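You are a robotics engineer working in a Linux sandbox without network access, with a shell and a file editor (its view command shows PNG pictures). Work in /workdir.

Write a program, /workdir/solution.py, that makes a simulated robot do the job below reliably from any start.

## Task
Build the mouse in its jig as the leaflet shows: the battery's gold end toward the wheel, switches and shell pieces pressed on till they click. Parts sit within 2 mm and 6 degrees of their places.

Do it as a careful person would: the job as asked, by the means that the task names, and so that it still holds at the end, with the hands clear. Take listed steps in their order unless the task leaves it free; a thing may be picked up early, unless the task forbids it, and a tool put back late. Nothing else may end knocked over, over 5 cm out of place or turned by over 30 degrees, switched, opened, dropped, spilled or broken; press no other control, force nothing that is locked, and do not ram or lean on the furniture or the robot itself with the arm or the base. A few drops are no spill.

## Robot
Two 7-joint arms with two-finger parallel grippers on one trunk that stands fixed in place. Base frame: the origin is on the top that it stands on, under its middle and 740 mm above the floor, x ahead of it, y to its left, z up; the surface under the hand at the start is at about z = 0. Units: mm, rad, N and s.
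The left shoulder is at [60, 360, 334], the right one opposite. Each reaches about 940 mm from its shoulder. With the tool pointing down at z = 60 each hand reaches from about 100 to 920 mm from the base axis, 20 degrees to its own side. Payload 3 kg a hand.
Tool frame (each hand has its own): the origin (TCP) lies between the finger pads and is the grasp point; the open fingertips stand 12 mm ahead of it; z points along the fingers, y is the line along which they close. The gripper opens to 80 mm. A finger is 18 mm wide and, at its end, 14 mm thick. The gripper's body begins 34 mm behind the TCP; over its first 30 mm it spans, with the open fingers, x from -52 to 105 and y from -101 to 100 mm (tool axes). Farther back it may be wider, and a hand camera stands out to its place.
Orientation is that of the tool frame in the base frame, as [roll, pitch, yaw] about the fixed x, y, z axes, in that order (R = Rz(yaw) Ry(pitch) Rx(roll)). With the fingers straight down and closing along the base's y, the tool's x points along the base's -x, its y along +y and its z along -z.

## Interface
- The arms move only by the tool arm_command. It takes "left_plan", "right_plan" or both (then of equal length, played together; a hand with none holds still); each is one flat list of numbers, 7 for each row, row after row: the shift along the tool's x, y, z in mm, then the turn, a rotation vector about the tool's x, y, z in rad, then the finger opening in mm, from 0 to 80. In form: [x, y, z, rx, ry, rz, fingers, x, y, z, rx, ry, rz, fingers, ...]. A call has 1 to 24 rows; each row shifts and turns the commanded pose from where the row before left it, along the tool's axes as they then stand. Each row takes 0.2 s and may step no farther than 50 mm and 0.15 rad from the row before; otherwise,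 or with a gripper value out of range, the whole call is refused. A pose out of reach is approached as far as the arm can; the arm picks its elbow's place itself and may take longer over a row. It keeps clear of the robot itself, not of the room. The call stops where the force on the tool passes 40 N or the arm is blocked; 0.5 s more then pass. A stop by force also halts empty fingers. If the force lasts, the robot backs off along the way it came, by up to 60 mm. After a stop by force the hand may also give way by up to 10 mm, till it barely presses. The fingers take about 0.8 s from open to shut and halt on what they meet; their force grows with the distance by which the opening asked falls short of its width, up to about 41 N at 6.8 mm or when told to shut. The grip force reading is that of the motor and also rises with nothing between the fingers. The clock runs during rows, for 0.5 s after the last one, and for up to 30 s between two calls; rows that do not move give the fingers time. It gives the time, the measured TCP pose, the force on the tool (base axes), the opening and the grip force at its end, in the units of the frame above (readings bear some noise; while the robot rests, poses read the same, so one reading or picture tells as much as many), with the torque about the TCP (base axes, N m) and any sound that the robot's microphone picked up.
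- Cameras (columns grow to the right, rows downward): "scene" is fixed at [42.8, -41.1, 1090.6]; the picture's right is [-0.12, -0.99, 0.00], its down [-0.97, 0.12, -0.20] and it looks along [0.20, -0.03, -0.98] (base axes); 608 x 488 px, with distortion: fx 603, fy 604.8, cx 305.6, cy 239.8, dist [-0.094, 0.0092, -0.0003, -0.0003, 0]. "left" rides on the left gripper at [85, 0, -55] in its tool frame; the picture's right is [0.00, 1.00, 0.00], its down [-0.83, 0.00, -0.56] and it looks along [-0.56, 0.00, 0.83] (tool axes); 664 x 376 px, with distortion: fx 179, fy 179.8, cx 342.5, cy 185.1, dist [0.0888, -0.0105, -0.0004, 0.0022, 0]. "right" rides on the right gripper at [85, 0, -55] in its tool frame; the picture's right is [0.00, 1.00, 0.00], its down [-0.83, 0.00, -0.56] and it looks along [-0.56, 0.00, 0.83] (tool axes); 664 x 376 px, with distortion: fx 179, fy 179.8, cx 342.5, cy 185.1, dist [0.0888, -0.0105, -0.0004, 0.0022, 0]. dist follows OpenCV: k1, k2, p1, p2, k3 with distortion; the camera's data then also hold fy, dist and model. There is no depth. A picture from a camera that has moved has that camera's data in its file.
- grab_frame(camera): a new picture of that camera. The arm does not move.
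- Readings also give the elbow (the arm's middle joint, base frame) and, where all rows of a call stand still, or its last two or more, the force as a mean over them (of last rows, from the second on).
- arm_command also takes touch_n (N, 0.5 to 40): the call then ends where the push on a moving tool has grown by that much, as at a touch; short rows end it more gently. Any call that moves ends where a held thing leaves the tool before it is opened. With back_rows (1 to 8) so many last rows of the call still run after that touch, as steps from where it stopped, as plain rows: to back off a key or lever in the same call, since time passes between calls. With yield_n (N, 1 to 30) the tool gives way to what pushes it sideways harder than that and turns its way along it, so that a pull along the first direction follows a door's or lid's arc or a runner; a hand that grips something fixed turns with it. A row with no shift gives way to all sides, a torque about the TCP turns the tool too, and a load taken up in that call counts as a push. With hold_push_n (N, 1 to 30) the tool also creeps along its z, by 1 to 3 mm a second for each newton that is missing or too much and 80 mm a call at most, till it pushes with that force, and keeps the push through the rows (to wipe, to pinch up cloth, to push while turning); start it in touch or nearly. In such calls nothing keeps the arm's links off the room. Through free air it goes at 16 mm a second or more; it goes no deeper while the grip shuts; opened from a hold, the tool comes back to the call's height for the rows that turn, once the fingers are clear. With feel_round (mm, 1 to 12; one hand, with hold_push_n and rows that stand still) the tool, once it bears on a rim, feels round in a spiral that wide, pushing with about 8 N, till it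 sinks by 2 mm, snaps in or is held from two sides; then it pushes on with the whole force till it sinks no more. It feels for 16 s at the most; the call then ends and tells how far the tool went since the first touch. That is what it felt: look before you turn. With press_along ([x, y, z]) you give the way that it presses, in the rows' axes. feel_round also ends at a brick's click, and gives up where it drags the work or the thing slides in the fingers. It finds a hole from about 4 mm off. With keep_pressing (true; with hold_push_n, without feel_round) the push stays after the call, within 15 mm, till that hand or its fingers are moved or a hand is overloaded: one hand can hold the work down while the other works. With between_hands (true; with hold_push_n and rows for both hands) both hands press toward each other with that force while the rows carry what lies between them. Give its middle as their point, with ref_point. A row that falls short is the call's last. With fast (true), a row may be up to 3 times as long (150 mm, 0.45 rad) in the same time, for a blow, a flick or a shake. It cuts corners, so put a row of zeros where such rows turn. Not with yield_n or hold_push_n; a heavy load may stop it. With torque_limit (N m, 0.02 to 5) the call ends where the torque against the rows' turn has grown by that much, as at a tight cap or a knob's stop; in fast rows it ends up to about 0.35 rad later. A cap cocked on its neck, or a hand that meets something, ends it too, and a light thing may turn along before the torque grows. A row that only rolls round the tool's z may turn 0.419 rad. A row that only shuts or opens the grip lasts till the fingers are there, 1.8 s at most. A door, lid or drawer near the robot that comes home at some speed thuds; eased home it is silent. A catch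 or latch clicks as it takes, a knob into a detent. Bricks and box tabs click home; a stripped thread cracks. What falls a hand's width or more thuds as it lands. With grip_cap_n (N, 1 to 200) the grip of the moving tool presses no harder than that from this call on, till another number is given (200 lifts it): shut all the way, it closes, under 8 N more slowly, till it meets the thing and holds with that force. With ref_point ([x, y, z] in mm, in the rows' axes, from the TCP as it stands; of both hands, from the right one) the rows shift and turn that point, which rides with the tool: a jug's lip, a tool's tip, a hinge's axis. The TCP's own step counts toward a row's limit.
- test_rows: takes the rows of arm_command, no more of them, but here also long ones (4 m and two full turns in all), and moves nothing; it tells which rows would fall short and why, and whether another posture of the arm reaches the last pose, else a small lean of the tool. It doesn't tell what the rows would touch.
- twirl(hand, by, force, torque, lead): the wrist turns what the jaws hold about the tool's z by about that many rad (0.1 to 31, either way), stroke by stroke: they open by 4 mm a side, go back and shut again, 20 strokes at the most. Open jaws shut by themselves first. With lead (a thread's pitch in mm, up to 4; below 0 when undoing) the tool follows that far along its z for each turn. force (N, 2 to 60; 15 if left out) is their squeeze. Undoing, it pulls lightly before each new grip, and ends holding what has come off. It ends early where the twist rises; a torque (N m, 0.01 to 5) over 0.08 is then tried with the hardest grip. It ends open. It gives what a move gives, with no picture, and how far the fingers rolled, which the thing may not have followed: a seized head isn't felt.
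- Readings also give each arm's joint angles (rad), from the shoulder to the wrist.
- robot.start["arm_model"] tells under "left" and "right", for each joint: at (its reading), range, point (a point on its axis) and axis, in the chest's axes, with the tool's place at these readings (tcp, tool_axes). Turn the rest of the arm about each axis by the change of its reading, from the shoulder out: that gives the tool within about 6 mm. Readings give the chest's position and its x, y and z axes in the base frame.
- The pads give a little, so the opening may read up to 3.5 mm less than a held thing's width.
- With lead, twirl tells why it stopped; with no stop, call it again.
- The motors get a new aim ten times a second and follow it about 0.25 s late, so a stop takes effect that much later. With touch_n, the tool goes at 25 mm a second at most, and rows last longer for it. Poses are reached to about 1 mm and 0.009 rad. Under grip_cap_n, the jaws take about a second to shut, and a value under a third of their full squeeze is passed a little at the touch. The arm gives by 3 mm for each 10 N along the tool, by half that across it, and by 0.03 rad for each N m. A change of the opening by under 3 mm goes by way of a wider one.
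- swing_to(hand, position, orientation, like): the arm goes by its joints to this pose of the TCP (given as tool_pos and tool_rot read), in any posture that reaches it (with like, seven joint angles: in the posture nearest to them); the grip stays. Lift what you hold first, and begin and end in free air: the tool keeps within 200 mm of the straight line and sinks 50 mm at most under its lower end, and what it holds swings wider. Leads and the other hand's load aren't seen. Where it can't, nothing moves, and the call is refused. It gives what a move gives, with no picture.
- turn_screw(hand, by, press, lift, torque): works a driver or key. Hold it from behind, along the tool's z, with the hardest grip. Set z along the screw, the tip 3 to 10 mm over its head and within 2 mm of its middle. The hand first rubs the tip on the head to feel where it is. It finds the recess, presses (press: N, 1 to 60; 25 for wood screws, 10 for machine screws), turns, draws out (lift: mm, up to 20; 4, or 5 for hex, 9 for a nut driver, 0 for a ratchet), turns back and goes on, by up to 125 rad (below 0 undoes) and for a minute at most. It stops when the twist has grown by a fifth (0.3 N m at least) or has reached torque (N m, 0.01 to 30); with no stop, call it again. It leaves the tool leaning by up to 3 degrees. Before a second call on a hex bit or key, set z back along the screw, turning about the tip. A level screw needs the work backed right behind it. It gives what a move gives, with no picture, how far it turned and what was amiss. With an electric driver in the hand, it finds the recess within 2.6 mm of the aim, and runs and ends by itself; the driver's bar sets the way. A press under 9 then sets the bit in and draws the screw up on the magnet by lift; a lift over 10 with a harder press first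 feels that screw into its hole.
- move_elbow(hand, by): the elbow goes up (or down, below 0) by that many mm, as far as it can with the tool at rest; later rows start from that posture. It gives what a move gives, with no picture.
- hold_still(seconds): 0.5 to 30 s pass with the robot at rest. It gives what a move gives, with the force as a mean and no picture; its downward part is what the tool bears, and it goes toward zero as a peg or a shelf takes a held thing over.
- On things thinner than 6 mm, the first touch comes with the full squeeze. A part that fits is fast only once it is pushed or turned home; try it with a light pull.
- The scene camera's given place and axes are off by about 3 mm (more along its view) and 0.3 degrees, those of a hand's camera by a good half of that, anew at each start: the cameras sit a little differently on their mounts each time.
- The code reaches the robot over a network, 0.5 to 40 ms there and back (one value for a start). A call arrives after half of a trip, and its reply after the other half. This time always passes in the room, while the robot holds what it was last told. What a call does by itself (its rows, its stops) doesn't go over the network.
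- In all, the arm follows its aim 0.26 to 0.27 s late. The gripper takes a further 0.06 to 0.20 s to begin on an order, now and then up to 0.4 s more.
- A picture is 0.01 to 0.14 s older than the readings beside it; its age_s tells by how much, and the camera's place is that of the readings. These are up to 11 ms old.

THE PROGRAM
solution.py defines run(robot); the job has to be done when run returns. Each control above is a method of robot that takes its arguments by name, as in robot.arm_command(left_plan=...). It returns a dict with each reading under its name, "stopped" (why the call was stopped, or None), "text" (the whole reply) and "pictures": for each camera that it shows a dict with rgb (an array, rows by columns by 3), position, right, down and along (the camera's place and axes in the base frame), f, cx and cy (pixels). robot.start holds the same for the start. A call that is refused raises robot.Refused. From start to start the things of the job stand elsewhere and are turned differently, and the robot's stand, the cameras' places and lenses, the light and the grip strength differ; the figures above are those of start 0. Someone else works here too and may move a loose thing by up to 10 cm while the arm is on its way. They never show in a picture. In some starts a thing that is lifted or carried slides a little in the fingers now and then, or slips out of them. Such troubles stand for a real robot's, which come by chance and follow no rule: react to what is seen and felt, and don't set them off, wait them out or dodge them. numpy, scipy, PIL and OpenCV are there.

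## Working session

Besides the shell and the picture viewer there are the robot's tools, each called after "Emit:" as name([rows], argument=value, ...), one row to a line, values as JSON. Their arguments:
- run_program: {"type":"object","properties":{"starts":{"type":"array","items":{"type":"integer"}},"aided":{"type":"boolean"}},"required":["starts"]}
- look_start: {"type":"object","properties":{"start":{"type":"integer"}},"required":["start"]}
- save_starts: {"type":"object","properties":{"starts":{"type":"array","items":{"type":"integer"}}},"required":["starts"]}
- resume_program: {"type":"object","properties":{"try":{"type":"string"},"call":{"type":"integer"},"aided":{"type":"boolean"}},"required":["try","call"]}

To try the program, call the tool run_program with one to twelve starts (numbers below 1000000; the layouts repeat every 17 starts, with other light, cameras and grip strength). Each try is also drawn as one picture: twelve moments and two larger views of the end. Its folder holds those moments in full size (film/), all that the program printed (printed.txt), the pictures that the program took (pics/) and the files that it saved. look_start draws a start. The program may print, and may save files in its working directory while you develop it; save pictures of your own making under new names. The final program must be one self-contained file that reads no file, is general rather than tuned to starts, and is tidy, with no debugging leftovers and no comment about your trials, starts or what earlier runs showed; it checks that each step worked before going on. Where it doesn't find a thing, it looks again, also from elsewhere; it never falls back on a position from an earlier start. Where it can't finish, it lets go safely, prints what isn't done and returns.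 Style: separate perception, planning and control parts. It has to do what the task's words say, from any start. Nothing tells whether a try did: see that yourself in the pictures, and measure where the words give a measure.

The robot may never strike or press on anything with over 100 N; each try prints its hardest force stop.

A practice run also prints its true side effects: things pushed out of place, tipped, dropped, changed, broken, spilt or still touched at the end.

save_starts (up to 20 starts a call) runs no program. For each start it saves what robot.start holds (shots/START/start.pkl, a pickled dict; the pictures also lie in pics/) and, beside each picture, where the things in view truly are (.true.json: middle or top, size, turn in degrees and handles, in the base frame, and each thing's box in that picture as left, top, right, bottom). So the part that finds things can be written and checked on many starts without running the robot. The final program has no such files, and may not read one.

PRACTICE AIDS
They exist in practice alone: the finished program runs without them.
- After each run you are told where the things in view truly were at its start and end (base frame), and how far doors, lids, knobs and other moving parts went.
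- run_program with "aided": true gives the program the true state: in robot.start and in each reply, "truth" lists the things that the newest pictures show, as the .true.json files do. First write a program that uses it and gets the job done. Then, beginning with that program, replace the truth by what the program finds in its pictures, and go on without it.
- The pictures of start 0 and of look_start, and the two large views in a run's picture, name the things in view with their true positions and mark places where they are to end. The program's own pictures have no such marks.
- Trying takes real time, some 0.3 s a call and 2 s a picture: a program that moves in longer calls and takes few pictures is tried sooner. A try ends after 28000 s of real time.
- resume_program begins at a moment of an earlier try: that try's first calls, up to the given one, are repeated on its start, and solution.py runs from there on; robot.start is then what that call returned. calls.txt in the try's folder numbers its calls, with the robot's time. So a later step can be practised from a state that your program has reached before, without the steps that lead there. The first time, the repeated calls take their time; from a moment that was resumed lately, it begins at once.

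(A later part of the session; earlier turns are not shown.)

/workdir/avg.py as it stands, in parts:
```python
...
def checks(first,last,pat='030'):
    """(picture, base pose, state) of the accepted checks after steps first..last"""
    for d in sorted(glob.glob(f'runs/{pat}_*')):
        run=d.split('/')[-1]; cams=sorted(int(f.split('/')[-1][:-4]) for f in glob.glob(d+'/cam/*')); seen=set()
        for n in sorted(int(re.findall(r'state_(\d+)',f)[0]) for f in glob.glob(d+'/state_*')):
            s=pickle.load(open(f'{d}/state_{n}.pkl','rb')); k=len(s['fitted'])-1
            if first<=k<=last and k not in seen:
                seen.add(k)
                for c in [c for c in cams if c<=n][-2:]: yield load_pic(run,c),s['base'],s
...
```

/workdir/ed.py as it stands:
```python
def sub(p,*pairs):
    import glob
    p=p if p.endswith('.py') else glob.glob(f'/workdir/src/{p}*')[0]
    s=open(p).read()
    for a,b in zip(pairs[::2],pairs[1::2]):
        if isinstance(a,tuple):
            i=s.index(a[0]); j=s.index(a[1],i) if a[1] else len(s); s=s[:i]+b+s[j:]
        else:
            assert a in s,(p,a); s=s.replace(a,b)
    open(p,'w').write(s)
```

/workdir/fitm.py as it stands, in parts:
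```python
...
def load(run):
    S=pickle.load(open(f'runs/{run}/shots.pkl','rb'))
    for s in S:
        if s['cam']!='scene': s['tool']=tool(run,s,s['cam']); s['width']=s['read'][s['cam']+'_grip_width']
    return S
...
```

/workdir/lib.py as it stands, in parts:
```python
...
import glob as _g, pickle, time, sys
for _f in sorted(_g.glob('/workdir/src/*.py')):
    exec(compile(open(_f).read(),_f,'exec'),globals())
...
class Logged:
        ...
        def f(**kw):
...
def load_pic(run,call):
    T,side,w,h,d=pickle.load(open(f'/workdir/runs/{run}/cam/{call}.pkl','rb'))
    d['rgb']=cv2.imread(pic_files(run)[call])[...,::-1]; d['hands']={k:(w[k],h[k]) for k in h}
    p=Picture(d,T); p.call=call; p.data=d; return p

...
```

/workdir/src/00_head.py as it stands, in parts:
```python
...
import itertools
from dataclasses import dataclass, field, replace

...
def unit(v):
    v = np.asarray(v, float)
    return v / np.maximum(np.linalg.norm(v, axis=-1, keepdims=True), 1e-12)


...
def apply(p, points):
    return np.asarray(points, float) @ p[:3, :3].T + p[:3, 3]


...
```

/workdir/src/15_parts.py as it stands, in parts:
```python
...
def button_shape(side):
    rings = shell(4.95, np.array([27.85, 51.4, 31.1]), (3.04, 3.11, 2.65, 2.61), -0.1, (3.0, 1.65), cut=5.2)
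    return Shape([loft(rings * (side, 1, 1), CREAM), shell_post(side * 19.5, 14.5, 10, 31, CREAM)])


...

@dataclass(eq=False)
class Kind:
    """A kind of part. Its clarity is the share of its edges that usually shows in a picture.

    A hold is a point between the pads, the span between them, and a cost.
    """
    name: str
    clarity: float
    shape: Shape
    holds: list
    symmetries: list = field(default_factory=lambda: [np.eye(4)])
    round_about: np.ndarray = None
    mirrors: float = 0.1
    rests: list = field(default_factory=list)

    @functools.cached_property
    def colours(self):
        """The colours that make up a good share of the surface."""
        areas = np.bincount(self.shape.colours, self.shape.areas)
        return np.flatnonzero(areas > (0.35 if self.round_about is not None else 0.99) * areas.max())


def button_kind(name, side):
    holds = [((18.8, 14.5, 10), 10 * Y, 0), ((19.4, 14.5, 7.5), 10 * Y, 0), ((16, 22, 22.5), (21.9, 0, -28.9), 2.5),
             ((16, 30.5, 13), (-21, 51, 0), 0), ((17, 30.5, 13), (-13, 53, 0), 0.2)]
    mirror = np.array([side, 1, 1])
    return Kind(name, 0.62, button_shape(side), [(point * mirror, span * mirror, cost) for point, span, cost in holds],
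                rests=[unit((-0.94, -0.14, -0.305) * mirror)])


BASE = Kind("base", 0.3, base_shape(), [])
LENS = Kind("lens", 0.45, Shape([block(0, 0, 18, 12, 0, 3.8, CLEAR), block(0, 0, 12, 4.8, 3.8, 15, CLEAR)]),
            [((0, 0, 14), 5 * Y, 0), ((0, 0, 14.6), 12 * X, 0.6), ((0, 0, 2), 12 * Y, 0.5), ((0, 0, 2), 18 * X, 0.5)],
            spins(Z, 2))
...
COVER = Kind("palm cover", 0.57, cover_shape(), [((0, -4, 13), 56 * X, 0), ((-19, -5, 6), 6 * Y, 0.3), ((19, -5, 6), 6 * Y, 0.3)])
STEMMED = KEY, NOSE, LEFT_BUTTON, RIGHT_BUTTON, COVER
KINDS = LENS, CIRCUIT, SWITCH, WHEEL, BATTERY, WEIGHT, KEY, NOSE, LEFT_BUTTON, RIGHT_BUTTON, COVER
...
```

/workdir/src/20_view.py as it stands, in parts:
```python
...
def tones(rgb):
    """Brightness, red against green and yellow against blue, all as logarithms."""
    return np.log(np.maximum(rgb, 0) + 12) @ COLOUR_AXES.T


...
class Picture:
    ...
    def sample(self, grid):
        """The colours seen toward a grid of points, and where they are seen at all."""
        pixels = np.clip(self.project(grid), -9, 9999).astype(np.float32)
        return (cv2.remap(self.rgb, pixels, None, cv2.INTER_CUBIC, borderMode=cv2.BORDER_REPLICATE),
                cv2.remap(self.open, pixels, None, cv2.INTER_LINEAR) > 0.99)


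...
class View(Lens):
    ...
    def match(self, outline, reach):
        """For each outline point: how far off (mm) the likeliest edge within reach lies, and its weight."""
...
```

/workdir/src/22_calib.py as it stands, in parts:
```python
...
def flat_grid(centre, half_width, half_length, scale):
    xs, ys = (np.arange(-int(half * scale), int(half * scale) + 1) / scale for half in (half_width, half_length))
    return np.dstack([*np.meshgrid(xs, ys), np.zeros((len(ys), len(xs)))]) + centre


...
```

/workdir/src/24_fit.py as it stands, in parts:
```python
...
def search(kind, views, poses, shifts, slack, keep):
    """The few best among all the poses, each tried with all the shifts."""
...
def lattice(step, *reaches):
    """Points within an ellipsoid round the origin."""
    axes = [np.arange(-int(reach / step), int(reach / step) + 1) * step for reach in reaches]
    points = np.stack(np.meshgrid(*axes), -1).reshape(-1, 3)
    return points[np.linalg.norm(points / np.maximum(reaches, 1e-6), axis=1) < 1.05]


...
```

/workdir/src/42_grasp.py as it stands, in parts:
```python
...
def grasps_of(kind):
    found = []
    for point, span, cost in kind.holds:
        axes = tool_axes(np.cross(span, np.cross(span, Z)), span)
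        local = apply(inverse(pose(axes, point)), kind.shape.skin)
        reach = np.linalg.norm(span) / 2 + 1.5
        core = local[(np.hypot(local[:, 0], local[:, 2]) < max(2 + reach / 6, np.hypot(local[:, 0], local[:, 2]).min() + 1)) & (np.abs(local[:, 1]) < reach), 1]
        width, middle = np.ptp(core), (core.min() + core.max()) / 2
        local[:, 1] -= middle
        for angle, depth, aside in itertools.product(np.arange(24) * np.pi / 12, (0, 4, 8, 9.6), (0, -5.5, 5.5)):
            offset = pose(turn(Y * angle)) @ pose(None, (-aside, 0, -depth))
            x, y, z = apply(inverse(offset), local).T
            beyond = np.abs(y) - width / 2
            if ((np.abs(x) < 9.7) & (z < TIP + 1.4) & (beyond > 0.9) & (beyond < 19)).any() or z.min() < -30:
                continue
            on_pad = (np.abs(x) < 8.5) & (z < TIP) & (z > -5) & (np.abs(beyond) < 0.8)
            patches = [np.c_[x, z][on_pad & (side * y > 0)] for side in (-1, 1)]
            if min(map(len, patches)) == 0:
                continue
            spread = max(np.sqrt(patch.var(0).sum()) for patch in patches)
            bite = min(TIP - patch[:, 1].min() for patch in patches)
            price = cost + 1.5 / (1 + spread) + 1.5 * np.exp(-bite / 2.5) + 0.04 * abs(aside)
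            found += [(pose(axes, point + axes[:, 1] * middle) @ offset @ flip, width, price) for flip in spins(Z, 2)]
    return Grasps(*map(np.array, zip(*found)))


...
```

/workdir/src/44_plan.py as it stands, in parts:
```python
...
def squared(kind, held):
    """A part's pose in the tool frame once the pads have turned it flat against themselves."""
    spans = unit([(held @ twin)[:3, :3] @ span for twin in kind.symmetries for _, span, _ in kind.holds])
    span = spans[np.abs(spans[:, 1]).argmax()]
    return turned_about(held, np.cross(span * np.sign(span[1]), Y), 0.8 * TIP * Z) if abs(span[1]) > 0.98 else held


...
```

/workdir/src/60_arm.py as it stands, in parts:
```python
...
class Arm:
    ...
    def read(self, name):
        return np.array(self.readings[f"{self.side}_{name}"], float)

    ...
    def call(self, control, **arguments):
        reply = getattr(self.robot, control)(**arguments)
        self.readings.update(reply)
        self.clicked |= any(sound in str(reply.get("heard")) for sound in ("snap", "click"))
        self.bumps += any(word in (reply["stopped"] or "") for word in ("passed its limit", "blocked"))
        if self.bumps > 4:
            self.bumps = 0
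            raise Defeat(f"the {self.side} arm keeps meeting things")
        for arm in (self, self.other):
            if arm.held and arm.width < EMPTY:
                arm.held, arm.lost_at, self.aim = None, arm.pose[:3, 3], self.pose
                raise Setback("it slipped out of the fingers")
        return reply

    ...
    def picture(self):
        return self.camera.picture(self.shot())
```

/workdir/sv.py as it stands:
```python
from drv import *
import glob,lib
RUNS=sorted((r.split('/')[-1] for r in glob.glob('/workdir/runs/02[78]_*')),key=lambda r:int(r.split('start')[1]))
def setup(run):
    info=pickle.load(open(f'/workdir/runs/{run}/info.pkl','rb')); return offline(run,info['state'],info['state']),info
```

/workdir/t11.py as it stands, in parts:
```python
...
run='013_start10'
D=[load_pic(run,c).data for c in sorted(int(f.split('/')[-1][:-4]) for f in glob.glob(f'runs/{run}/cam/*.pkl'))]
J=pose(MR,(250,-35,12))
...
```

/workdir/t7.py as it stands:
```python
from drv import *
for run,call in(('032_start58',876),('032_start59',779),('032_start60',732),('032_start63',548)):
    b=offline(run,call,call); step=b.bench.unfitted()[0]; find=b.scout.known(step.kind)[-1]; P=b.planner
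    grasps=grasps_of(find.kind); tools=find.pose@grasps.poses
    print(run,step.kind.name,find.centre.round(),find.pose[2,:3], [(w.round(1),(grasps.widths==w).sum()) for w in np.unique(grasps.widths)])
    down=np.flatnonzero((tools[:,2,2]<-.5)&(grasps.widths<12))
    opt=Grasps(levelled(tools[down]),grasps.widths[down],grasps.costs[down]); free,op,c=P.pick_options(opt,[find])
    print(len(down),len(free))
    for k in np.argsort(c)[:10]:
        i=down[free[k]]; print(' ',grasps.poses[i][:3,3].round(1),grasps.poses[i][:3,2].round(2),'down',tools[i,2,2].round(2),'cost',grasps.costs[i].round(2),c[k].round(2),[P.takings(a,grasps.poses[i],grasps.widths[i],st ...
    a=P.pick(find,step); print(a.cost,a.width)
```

View /workdir/v/a.jpg

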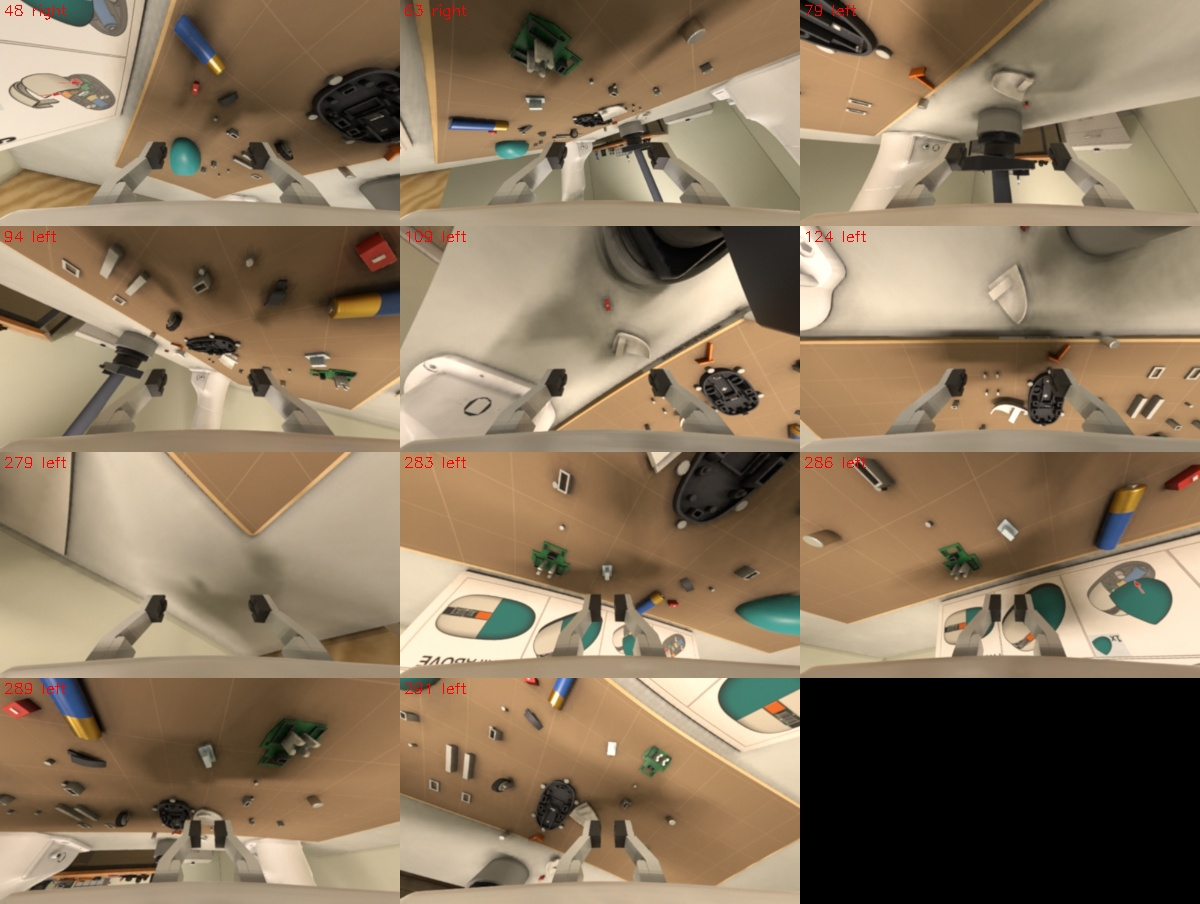

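```bash
cd /workdir && cat > e.py <<'EOF'
from ed import sub
sub('20',('        guesses = np.r_[tone - (0, *BOARD_TINT)','        for spread in'),'''        tints = lattice(0.02, 0.25, 0.35, 0)[:, :2] + (0, 0.07)
        grey, brown = (cKDTree(tone[:, 1:]).query_ball_point(tints + tint, 0.045, return_length=True) for tint in (0, BOARD_TINT))
        guesses = np.r_[tone - (0, *BOARD_TINT), tone - (TABLE_SHINE, 0, 0)]
        trust, cast = np.repeat([1, 0.05], len(tone)), np.r_[4.7, tints[(grey * (brown + 20)).argmax()]]
''')
EOF
python e.py; cat > t8.py <<'EOF'
from drv import *
import glob
def old(p):
        tone = tones(cv2.resize(p.rgb, None, fx=0.2, fy=0.2, interpolation=cv2.INTER_AREA)).reshape(-1, 3)
        guesses = np.r_[tone - (0, *BOARD_TINT), tone - (TABLE_SHINE, 0, 0)]
        trust, cast = np.repeat([1, 0.05], len(tone)), np.array([4.7, 0, 0.07])
        for spread in (0.06, 0.05, 0.04, 0.03):
            weights = trust * np.exp(-np.square((guesses - cast) / (0.6, spread, spread)).sum(1)) + 1e-9
            cast = weights @ guesses / weights.sum()
        return cast
for d in sorted(glob.glob('runs/03[012]*')):
    run=d[5:]; C=sorted(int(f.split('/')[-1][:-4]) for f in glob.glob(f'runs/{run}/cam/*')); R={'left':[],'right':[]}
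    jig=pickle.load(open(glob.glob(d+'/state_*')[0],'rb'))['jig']
    for c in C[::max(1,len(C)//40)]:
        p=load_pic(run,c); rgb,seen=p.sample(apply(jig,flat_grid((0,50,0),380,140,.1)))
        R[p.data['side']].append(np.r_[p.cast[1:],old(p)[1:],np.median(tones(rgb[seen]),0)[1:]-BOARD_TINT])
    print(run,*[f'{np.nanmedian(v,0)[4:]} new {np.abs(np.array(v)[:,:2]-np.nanmedian(v,0)[4:]).max():.2f} old {np.abs(np.array(v)[:,2:4]-np.nanmedian(v,0)[4:]).max():.2f}' for v in R.values()])
EOF
python t8.py 2>&1 | grep -v -i -E "warn|ret = |return _"
```

```text
030_start41 [-0.03  0.03] new 0.03 old 0.03 [-0.05  0.02] new 0.02 old 0.02
030_start42 [-0.06  0.  ] new 0.06 old 0.06 [-0.08 -0.03] new 0.03 old 0.03
030_start43 [0.03 0.1 ] new 0.05 old 0.05 [0.   0.09] new 0.02 old 0.02
030_start44 [-0.    0.11] new 0.03 old 0.03 [0.02 0.14] new 0.03 old 0.02
030_start45 [0.03 0.17] new 0.03 old 0.13 [0.02 0.15] new 0.05 old 0.08
030_start46 [-0.04  0.03] new 0.04 old 0.04 [-0.01  0.06] new 0.03 old 0.03
030_start47 [-0.01  0.13] new 0.07 old 0.06 [-0.    0.14] new 0.03 old 0.02
030_start48 [-0.05  0.01] new 0.04 old 0.04 [-0.05  0.01] new 0.03 old 0.03
031_start49 [-0.01  0.09] new 0.04 old 0.03 [-0.01  0.08] new 0.04 old 0.04
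031_start50 [-0.01  0.09] new 0.03 old 0.03 [0.03 0.12] new 0.03 old 0.03
031_start51 [0.01 0.13] new 0.05 old 0.03 [-0.    0.12] new 0.04 old 0.03
031_start52 [-0.06  0.02] new 0.05 old 0.05 [-0.07  0.03] new 0.05 old 0.05
031_start53 [0.01 0.09] new 0.04 old 0.04 [-0.    0.09] new 0.02 old 0.02
031_start54 [-0.03  0.06] new 0.05 old 0.05 [-0.09 -0.02] new 0.04 old 0.04
031_start55 [-0.01  0.12] new 0.06 old 0.03 [0.02 0.16] new 0.03 old 0.04
031_start56 [-0.03  0.03] new 0.03 old 0.03 [-0.06  0.01] new 0.02 old 0.02
031_start57 [-0.04  0.05] new 0.03 old 0.03 [-0.02  0.06] new 0.04 old 0.04
031_start62 [0.03 0.12] new 0.05 old 0.05 [0.01 0.12] new 0.04 old 0.03
032_start58 [-0.02  0.06] new 0.03 old 0.03 [-0.05  0.05] new 0.03 old 0.03
032_start59 [-0.   0.1] new 0.03 old 0.03 [-0.03  0.03] new 0.03 old 0.03
032_start60 [0.01 0.12] new 0.07 old 0.09 [-0.01  0.12] new 0.03 old 0.02
032_start61 [-0.09 -0.  ] new 0.06 old 0.06 [-0.04  0.08] new 0.03 old 0.03
032_start63 [-0.02  0.07] new 0.05 old 0.04 [-0.02  0.09] new 0.03 old 0.03
032_start64 [0.02 0.11] new 0.06 old 0.06 [-0.   0.1] new 0.06 old 0.06
032_start65 [-0.    0.09] new 0.06 old 0.05 [-0.06  0.02] new 0.04 old 0.04
032_start66 [0.07 0.17] new 0.06 old 0.18 [0.05 0.14] new 0.03 old 0.02
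```

```bash
cd /workdir && cat > e.py <<'EOF'
from ed import sub
import re
sub('15',('@dataclass(eq=False)\nclass Kind:','    name: str'),'''@dataclass
class Hold:
    """A point between the pads, the span between them, a cost, and how far from straight above the fingers may come."""
    point: tuple
    span: tuple
    cost: float = 0.0
    swing: float = np.pi


@dataclass(eq=False)
class Kind:
    """A kind of part. Its clarity is the share of its edges that usually shows in a picture."""
''',('    holds = [((18.8, 14.5, 10)','\n\nBASE = Kind'),'''    holds = [Hold((side * 18.8, 14.5, 10), 10 * Y), Hold((side * 19.4, 14.5, 7.5), 10 * Y), Hold((side * 19.5, 14.5, 3.5), 10 * Y),
             Hold((side * 16, 22, 22.5), (side * 21.9, 0, -28.9), 2.5),
             Hold((side * 16, 30.5, 13), (side * -21, 51, 0), 0, 0.8), Hold((side * 17, 30.5, 13), (side * -13, 53, 0), 0.2, 0.8)]
    return Kind(name, 0.62, button_shape(side), holds, rests=[unit((side * -0.94, -0.14, -0.305))])
''')
p='/workdir/src/15_parts.py'; s=open(p).read(); i,j=s.index('LENS = Kind'),s.index('STEMMED =')
body=re.sub(r'(?<=[\[ ])\((\([-\d., ]+\)), (\d+ \* [XY]|\([-\d., ]+\)), ([\d.]+)\)',lambda m:f"Hold({m[1]}, {m[2]}"+('' if m[3]=='0' else ', '+m[3])+')',s[i:j])
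open(p,'w').write(s[:i]+body+s[j:]); print(body)
sub('42','''    for point, span, cost in kind.holds:
''','''    for point, span, cost, swing in map(astuple, kind.holds):
''','''        for angle, depth, aside in itertools.product(np.arange(24) * np.pi / 12, (0, 4, 8, 9.6), (0, -5.5, 5.5)):
''','''        angles = np.arange(-11, 13) * np.pi / 12
        for angle, depth, aside in itertools.product(angles[np.abs(angles) <= swing], (0, 4, 8, 9.6), (0, -5.5, 5.5)):
''')
sub('00','import dataclass, field','import astuple, dataclass, field')
sub('44','@ span for twin in kind.symmetries for _, span, _ in kind.holds]','@ hold.span for twin in kind.symmetries for hold in kind.holds]')
sub('60','''        self.bumps += any(word in (reply["stopped"] or "") for''','''        stopped = reply["stopped"] or ""
        self.bumps += any(word in stopped for''','if arm.held and arm.width < EMPTY:','if arm.held and (arm.width < EMPTY or arm is self and "left the tool" in stopped):')
EOF
python e.py; grep -n "holds" src/*.py | grep -v 15_parts; python t7.py | cut -c1-150 | grep -v "^  \["; cat t2.py
```

```text
LENS = Kind("lens", 0.45, Shape([block(0, 0, 18, 12, 0, 3.8, CLEAR), block(0, 0, 12, 4.8, 3.8, 15, CLEAR)]),
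            [Hold((0, 0, 14), 5 * Y), Hold((0, 0, 14.6), 12 * X, 0.6), Hold((0, 0, 2), 12 * Y, 0.5), Hold((0, 0, 2), 18 * X, 0.5)],
            spins(Z, 2))
CIRCUIT = Kind("circuit board", 0.4, board_shape(),
               [Hold((0, 34, 12), 14 * X), Hold((0, 34, 14), 10 * Y, 0.4), Hold((0, 29, 1), 44 * X, 0.5), Hold((0, 13, 1), 26 * X, 0.6),
                Hold((0, 26, 1), 40 * Y, 0.5)])
SWITCH = Kind("switch", 0.55, Shape([block(0, 0, 5.9, 12.7, 0, 8.7, RED), block(0, 0, 2.7, 2, 8.7, 9.5, CREAM)]),
              [Hold((0, 0, 6.6), 13 * Y), Hold((0, 0, 6.6), 6 * X), Hold((0, 0, 2), 13 * Y, 0.2), Hold((0, 4, 4.4), 6 * X, 0.3)],
              spins(Z, 2))
WHEEL = Kind("wheel", 0.4, Shape([prism(circle(0, 0, 11.6, 28), -3.5, 3.5, DARK, 0), prism(circle(0, 0, 8.7), -3.6, 3.6, GREY, 0),
                             prism(circle(0, 0, 1.4, 12), -7, 7, GREY, 0)]),
             [Hold((0, 0, 7.5), 7 * X), Hold((0, 0, 0), 23 * Y, 0.5)], [a @ b for a in spins(X, 12) for b in spins(Z, 2)], X, 0.45)
BATTERY = Kind("battery", 0.62, Shape([prism(circle(0, 0, 7), -24.2, 9.7, BLUE, 1), prism(circle(0, 0, 7), 9.7, 24.3, GOLD, 1),
                                 prism(circle(0, 0, 2.4, 12), 24.3, 25.8, STEEL, 1)]),
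               [Hold((0, 0, 0), 14 * X), Hold((0, -13, 0), 14 * X, 0.4), Hold((0, 13, 0), 14 * X, 0.4)], spins(Y, 24), Y)
WEIGHT = Kind("weight", 0.4, Shape([prism(circle(0, 0, 5.45), -6.9, 6.9, STEEL)]),
              [Hold((0, 0, 5.4), 11 * X), Hold((0, 0, 0), 11 * X)], [a @ b for a in spins(Z, 12) for b in spins(X, 2)], Z, 0.7)
KEY = Kind("speed key", 0.62, Shape([block(0, 0, 5.8, 2.1, 0, 25, ORANGE),
                               prism([(3, 24.3), (3, 26.4), (-13, 27.9), (-13, 25.8)], -4.5, 4.5, ORANGE, 0)]),
           [Hold((0, 0, 5), 2 * Y), Hold((0, 0, 12), 2 * Y), Hold((0, 0, 5), 6 * X, 0.3), Hold((0, -5, 26.1), 9 * X),
            Hold((0, -5, 26.1), (0, 16, -1.5), 0.4)])
NOSE = Kind("nose strip", 0.4, nose_shape(), [Hold((0, 54.1, 10), 9 * X, 0.1), Hold((0, 53, 17), 9 * X), Hold((0, 50, 23), 9 * X, 0.1)],
            mirrors=0.35)
LEFT_BUTTON, RIGHT_BUTTON = button_kind("left button", -1), button_kind("right button", 1)
COVER = Kind("palm cover", 0.57, cover_shape(), [Hold((0, -4, 13), 56 * X), Hold((-19, -5, 6), 6 * Y, 0.3), Hold((19, -5, 6), 6 * Y, 0.3)])

src/42_grasp.py:15:    for point, span, cost, swing in map(astuple, kind.holds):
src/44_plan.py:44:    spans = unit([(held @ twin)[:3, :3] @ hold.span for twin in kind.symmetries for hold in kind.holds])
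src/44_plan.py:199:        """How the arm brings a part that it holds to where it may be let go."""
032_start58 left button [464.  53.  20.] [ 0.94 -0.14 -0.3 ] [(np.float64(10.0), np.int64(136)), (np.float64(37.3), np.int64(376)), (np.float64(55.1),
78 52
3.4748376546715503 10.0
032_start59 left button [ 421. -236.   20.] [ 0.96 -0.15 -0.22] [(np.float64(10.0), np.int64(136)), (np.float64(37.3), np.int64(376)), (np.float64(55.
76 57
3.7327966750126493 10.0
032_start60 right button [ 204. -271.   20.] [-0.94 -0.15 -0.3 ] [(np.float64(10.0), np.int64(136)), (np.float64(37.4), np.int64(402)), (np.float64(55
78 54
3.9807453294582005 10.0
032_start63 left button [486. 120.  20.] [ 0.94 -0.16 -0.29] [(np.float64(10.0), np.int64(136)), (np.float64(37.3), np.int64(376)), (np.float64(55.1),
78 51
3.5413355447190735 10.0
from sv import *
from multiprocessing import Pool
D=pickle.load(open('v/poses.pkl','rb'))
def job(run):
    b,info=setup(run); b.bench.loose=[Find(KINDS[k],p) for k,p in D[run]]; o=f'L{int(run[-2:])%17}:'
    for s in STEPS:
        F=[f for f in b.bench.loose if f.kind is s.kind]
        if F:
            f=F[0]; t=time.time(); a=b.planner.pick(f,s); how=''
            if a:
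                arm=a.arm; arm.held=Find(f.kind,inverse(a.path[-1])@f.pose); arm.readings[arm.side+'_grip_width']=a.width-1
                b.bench.loose.remove(f)
                how='' if b.planner.seating(arm,s) else 'P' if b.planner.meeting(arm,s) else '!LAY'
                arm.held=None
            else: a=b.planner.makeshift_pick(f); how=f'!M{time.time()-t:.0f}s'; b.bench.loose.remove(f)
            o+=f' {s.kind.name[:2]}'+(f'{a.cost:.0f}{how}' if a else '!NONE')+(str(f.centre[:2].round()) if not a or '!' in how else '')
        b.bench.fitted[s]=Find(s.kind,b.bench.goal(s))
    print(o,flush=True)
Pool(2).map(job,RUNS,1)
```

```bash
cd /workdir && cat > build.py <<'EOF'
"""Concatenates src/*.py into the final one-file program, without the development prints."""
import glob, re, sys, ast
parts = []
for f in sorted(glob.glob('/workdir/src/*.py')):
    lines = [l for l in open(f).read().rstrip('\n').split('\n') if not re.match(r"\s*print\(('|LOG)", l)]
    parts.append('\n'.join(lines))
text = '\n\n\n'.join(parts) + '\n'
tree = ast.parse(text)
L = text.split('\n')
for node in ast.walk(tree):
    if isinstance(node, ast.ExceptHandler) and node.name and not any(isinstance(n, ast.Name) and n.id == node.name for b in node.body for n in ast.walk(b)):
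        L[node.lineno - 1] = L[node.lineno - 1].replace(f' as {node.name}:', ':')
text = '\n'.join(L)
assert not re.search(r'\b(LOG|dstr|pstr|dump|clock|truly)\(|LOG\.', text)
compile(text, 'x', 'exec')
open(sys.argv[1] if len(sys.argv) > 1 else '/workdir/final.py', 'w').write(text)
print(len(L), 'lines; longest', max(map(len, L)), '; over 130:', sum(len(l) > 130 for l in L))
EOF
python build.py; python -m pyflakes final.py 2>&1 | head; grep -n "print(" final.py; time python t2.py
```

```text
2577 lines; longest 160 ; over 130: 21
python3.13: No module named pyflakes
2569:        print("The mouse is built.")
2572:        print(f"Stopped at the {names[0]}: {reason}. Not fitted: {', '.join(names)}.")
2576:        print(f"The hands could not be taken away: {reason}.")
L1: le3 ci2 sw3 sw3 wh1 ba2 we3 we3 sp4P no5P le3P ri4P pa1
L0: le3 ci1 sw3 sw3 wh1 ba2 we3 we3 sp4P no6P le4P ri2!M3s[ 119. -235.] pa2
L3: le2 ci1 sw3 sw3 wh1 ba2 we3 we3 sp5P no5P le7P ri6P pa1
L2: le2 ci1 sw3 sw3 wh1 ba2 we3 we3 sp4P no5!LAY[259.  39.] le4P ri4P pa1
L4: le2 ci3 sw3 sw3 wh1 ba2 we3 we3 sp8P no7P le3P ri5P pa1
L5: le2 ci1 sw3 sw3 wh1 ba2 we3 we3 sp3P no4P le3 ri4P pa1
L6: le4 ci1 sw3 sw4 wh1 ba2 we3 we4 sp3 no!NONE[ 182. -280.] le4P ri4P pa1
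L7: le2 ci1 sw3 sw2!M2s[74. 53.] wh1 ba3 we3 we3 sp4P no16!LAY[ 388. -173.] le3P ri3P pa1
L8: le2 ci2 sw3 sw1!M3s[377.  88.] wh1 ba2 we3 we1!M7s[ 424. -217.] sp16!LAY[ 237. -310.] no4P le4P ri4P pa1
L9: le2 ci1 sw3 sw3 wh1 ba2 we3 we3 sp5P no8!LAY[ 202. -202.] le4P ri4P pa1
L12: le2 ci1 sw3 sw3 wh1 ba2 we4 we3 sp5P no4P le4P ri3P pa1
L11: le1!M3s[122. -46.] ci1 sw15!LAY[239. 148.] sw3 wh1 ba5P we3 we2!M7s[101.  -2.] sp4P no4P le4P ri4P pa1
L13: le2 ci1!M2s[112.  16.] sw2!M2s[133. -56.] sw15!LAY[ 96. 182.] wh1 ba2 we3 we4 sp4P no4P le4P ri1!M6s[ 118. -130.] pa1
L14: le3 ci1 sw3 sw15!LAY[ 214. -277.] wh1 ba2 we3 we1!M6s[108. -13.] sp4P no5P le4P ri3P pa2
L15: le2 ci1 sw3 sw4!M5s[ 22. -81.] wh1 ba2 we3 we3P sp15!LAY[156. -29.] no4P le4P ri4P pa1
L16: le2 ci1 sw3 sw15!LAY[330. 248.] wh1 ba1!M5s[168. 221.] we3 we3 sp3P no4P le4P ri4P pa3P
real	3m45.826s
user	7m8.287s
sys	0m15.474s
```

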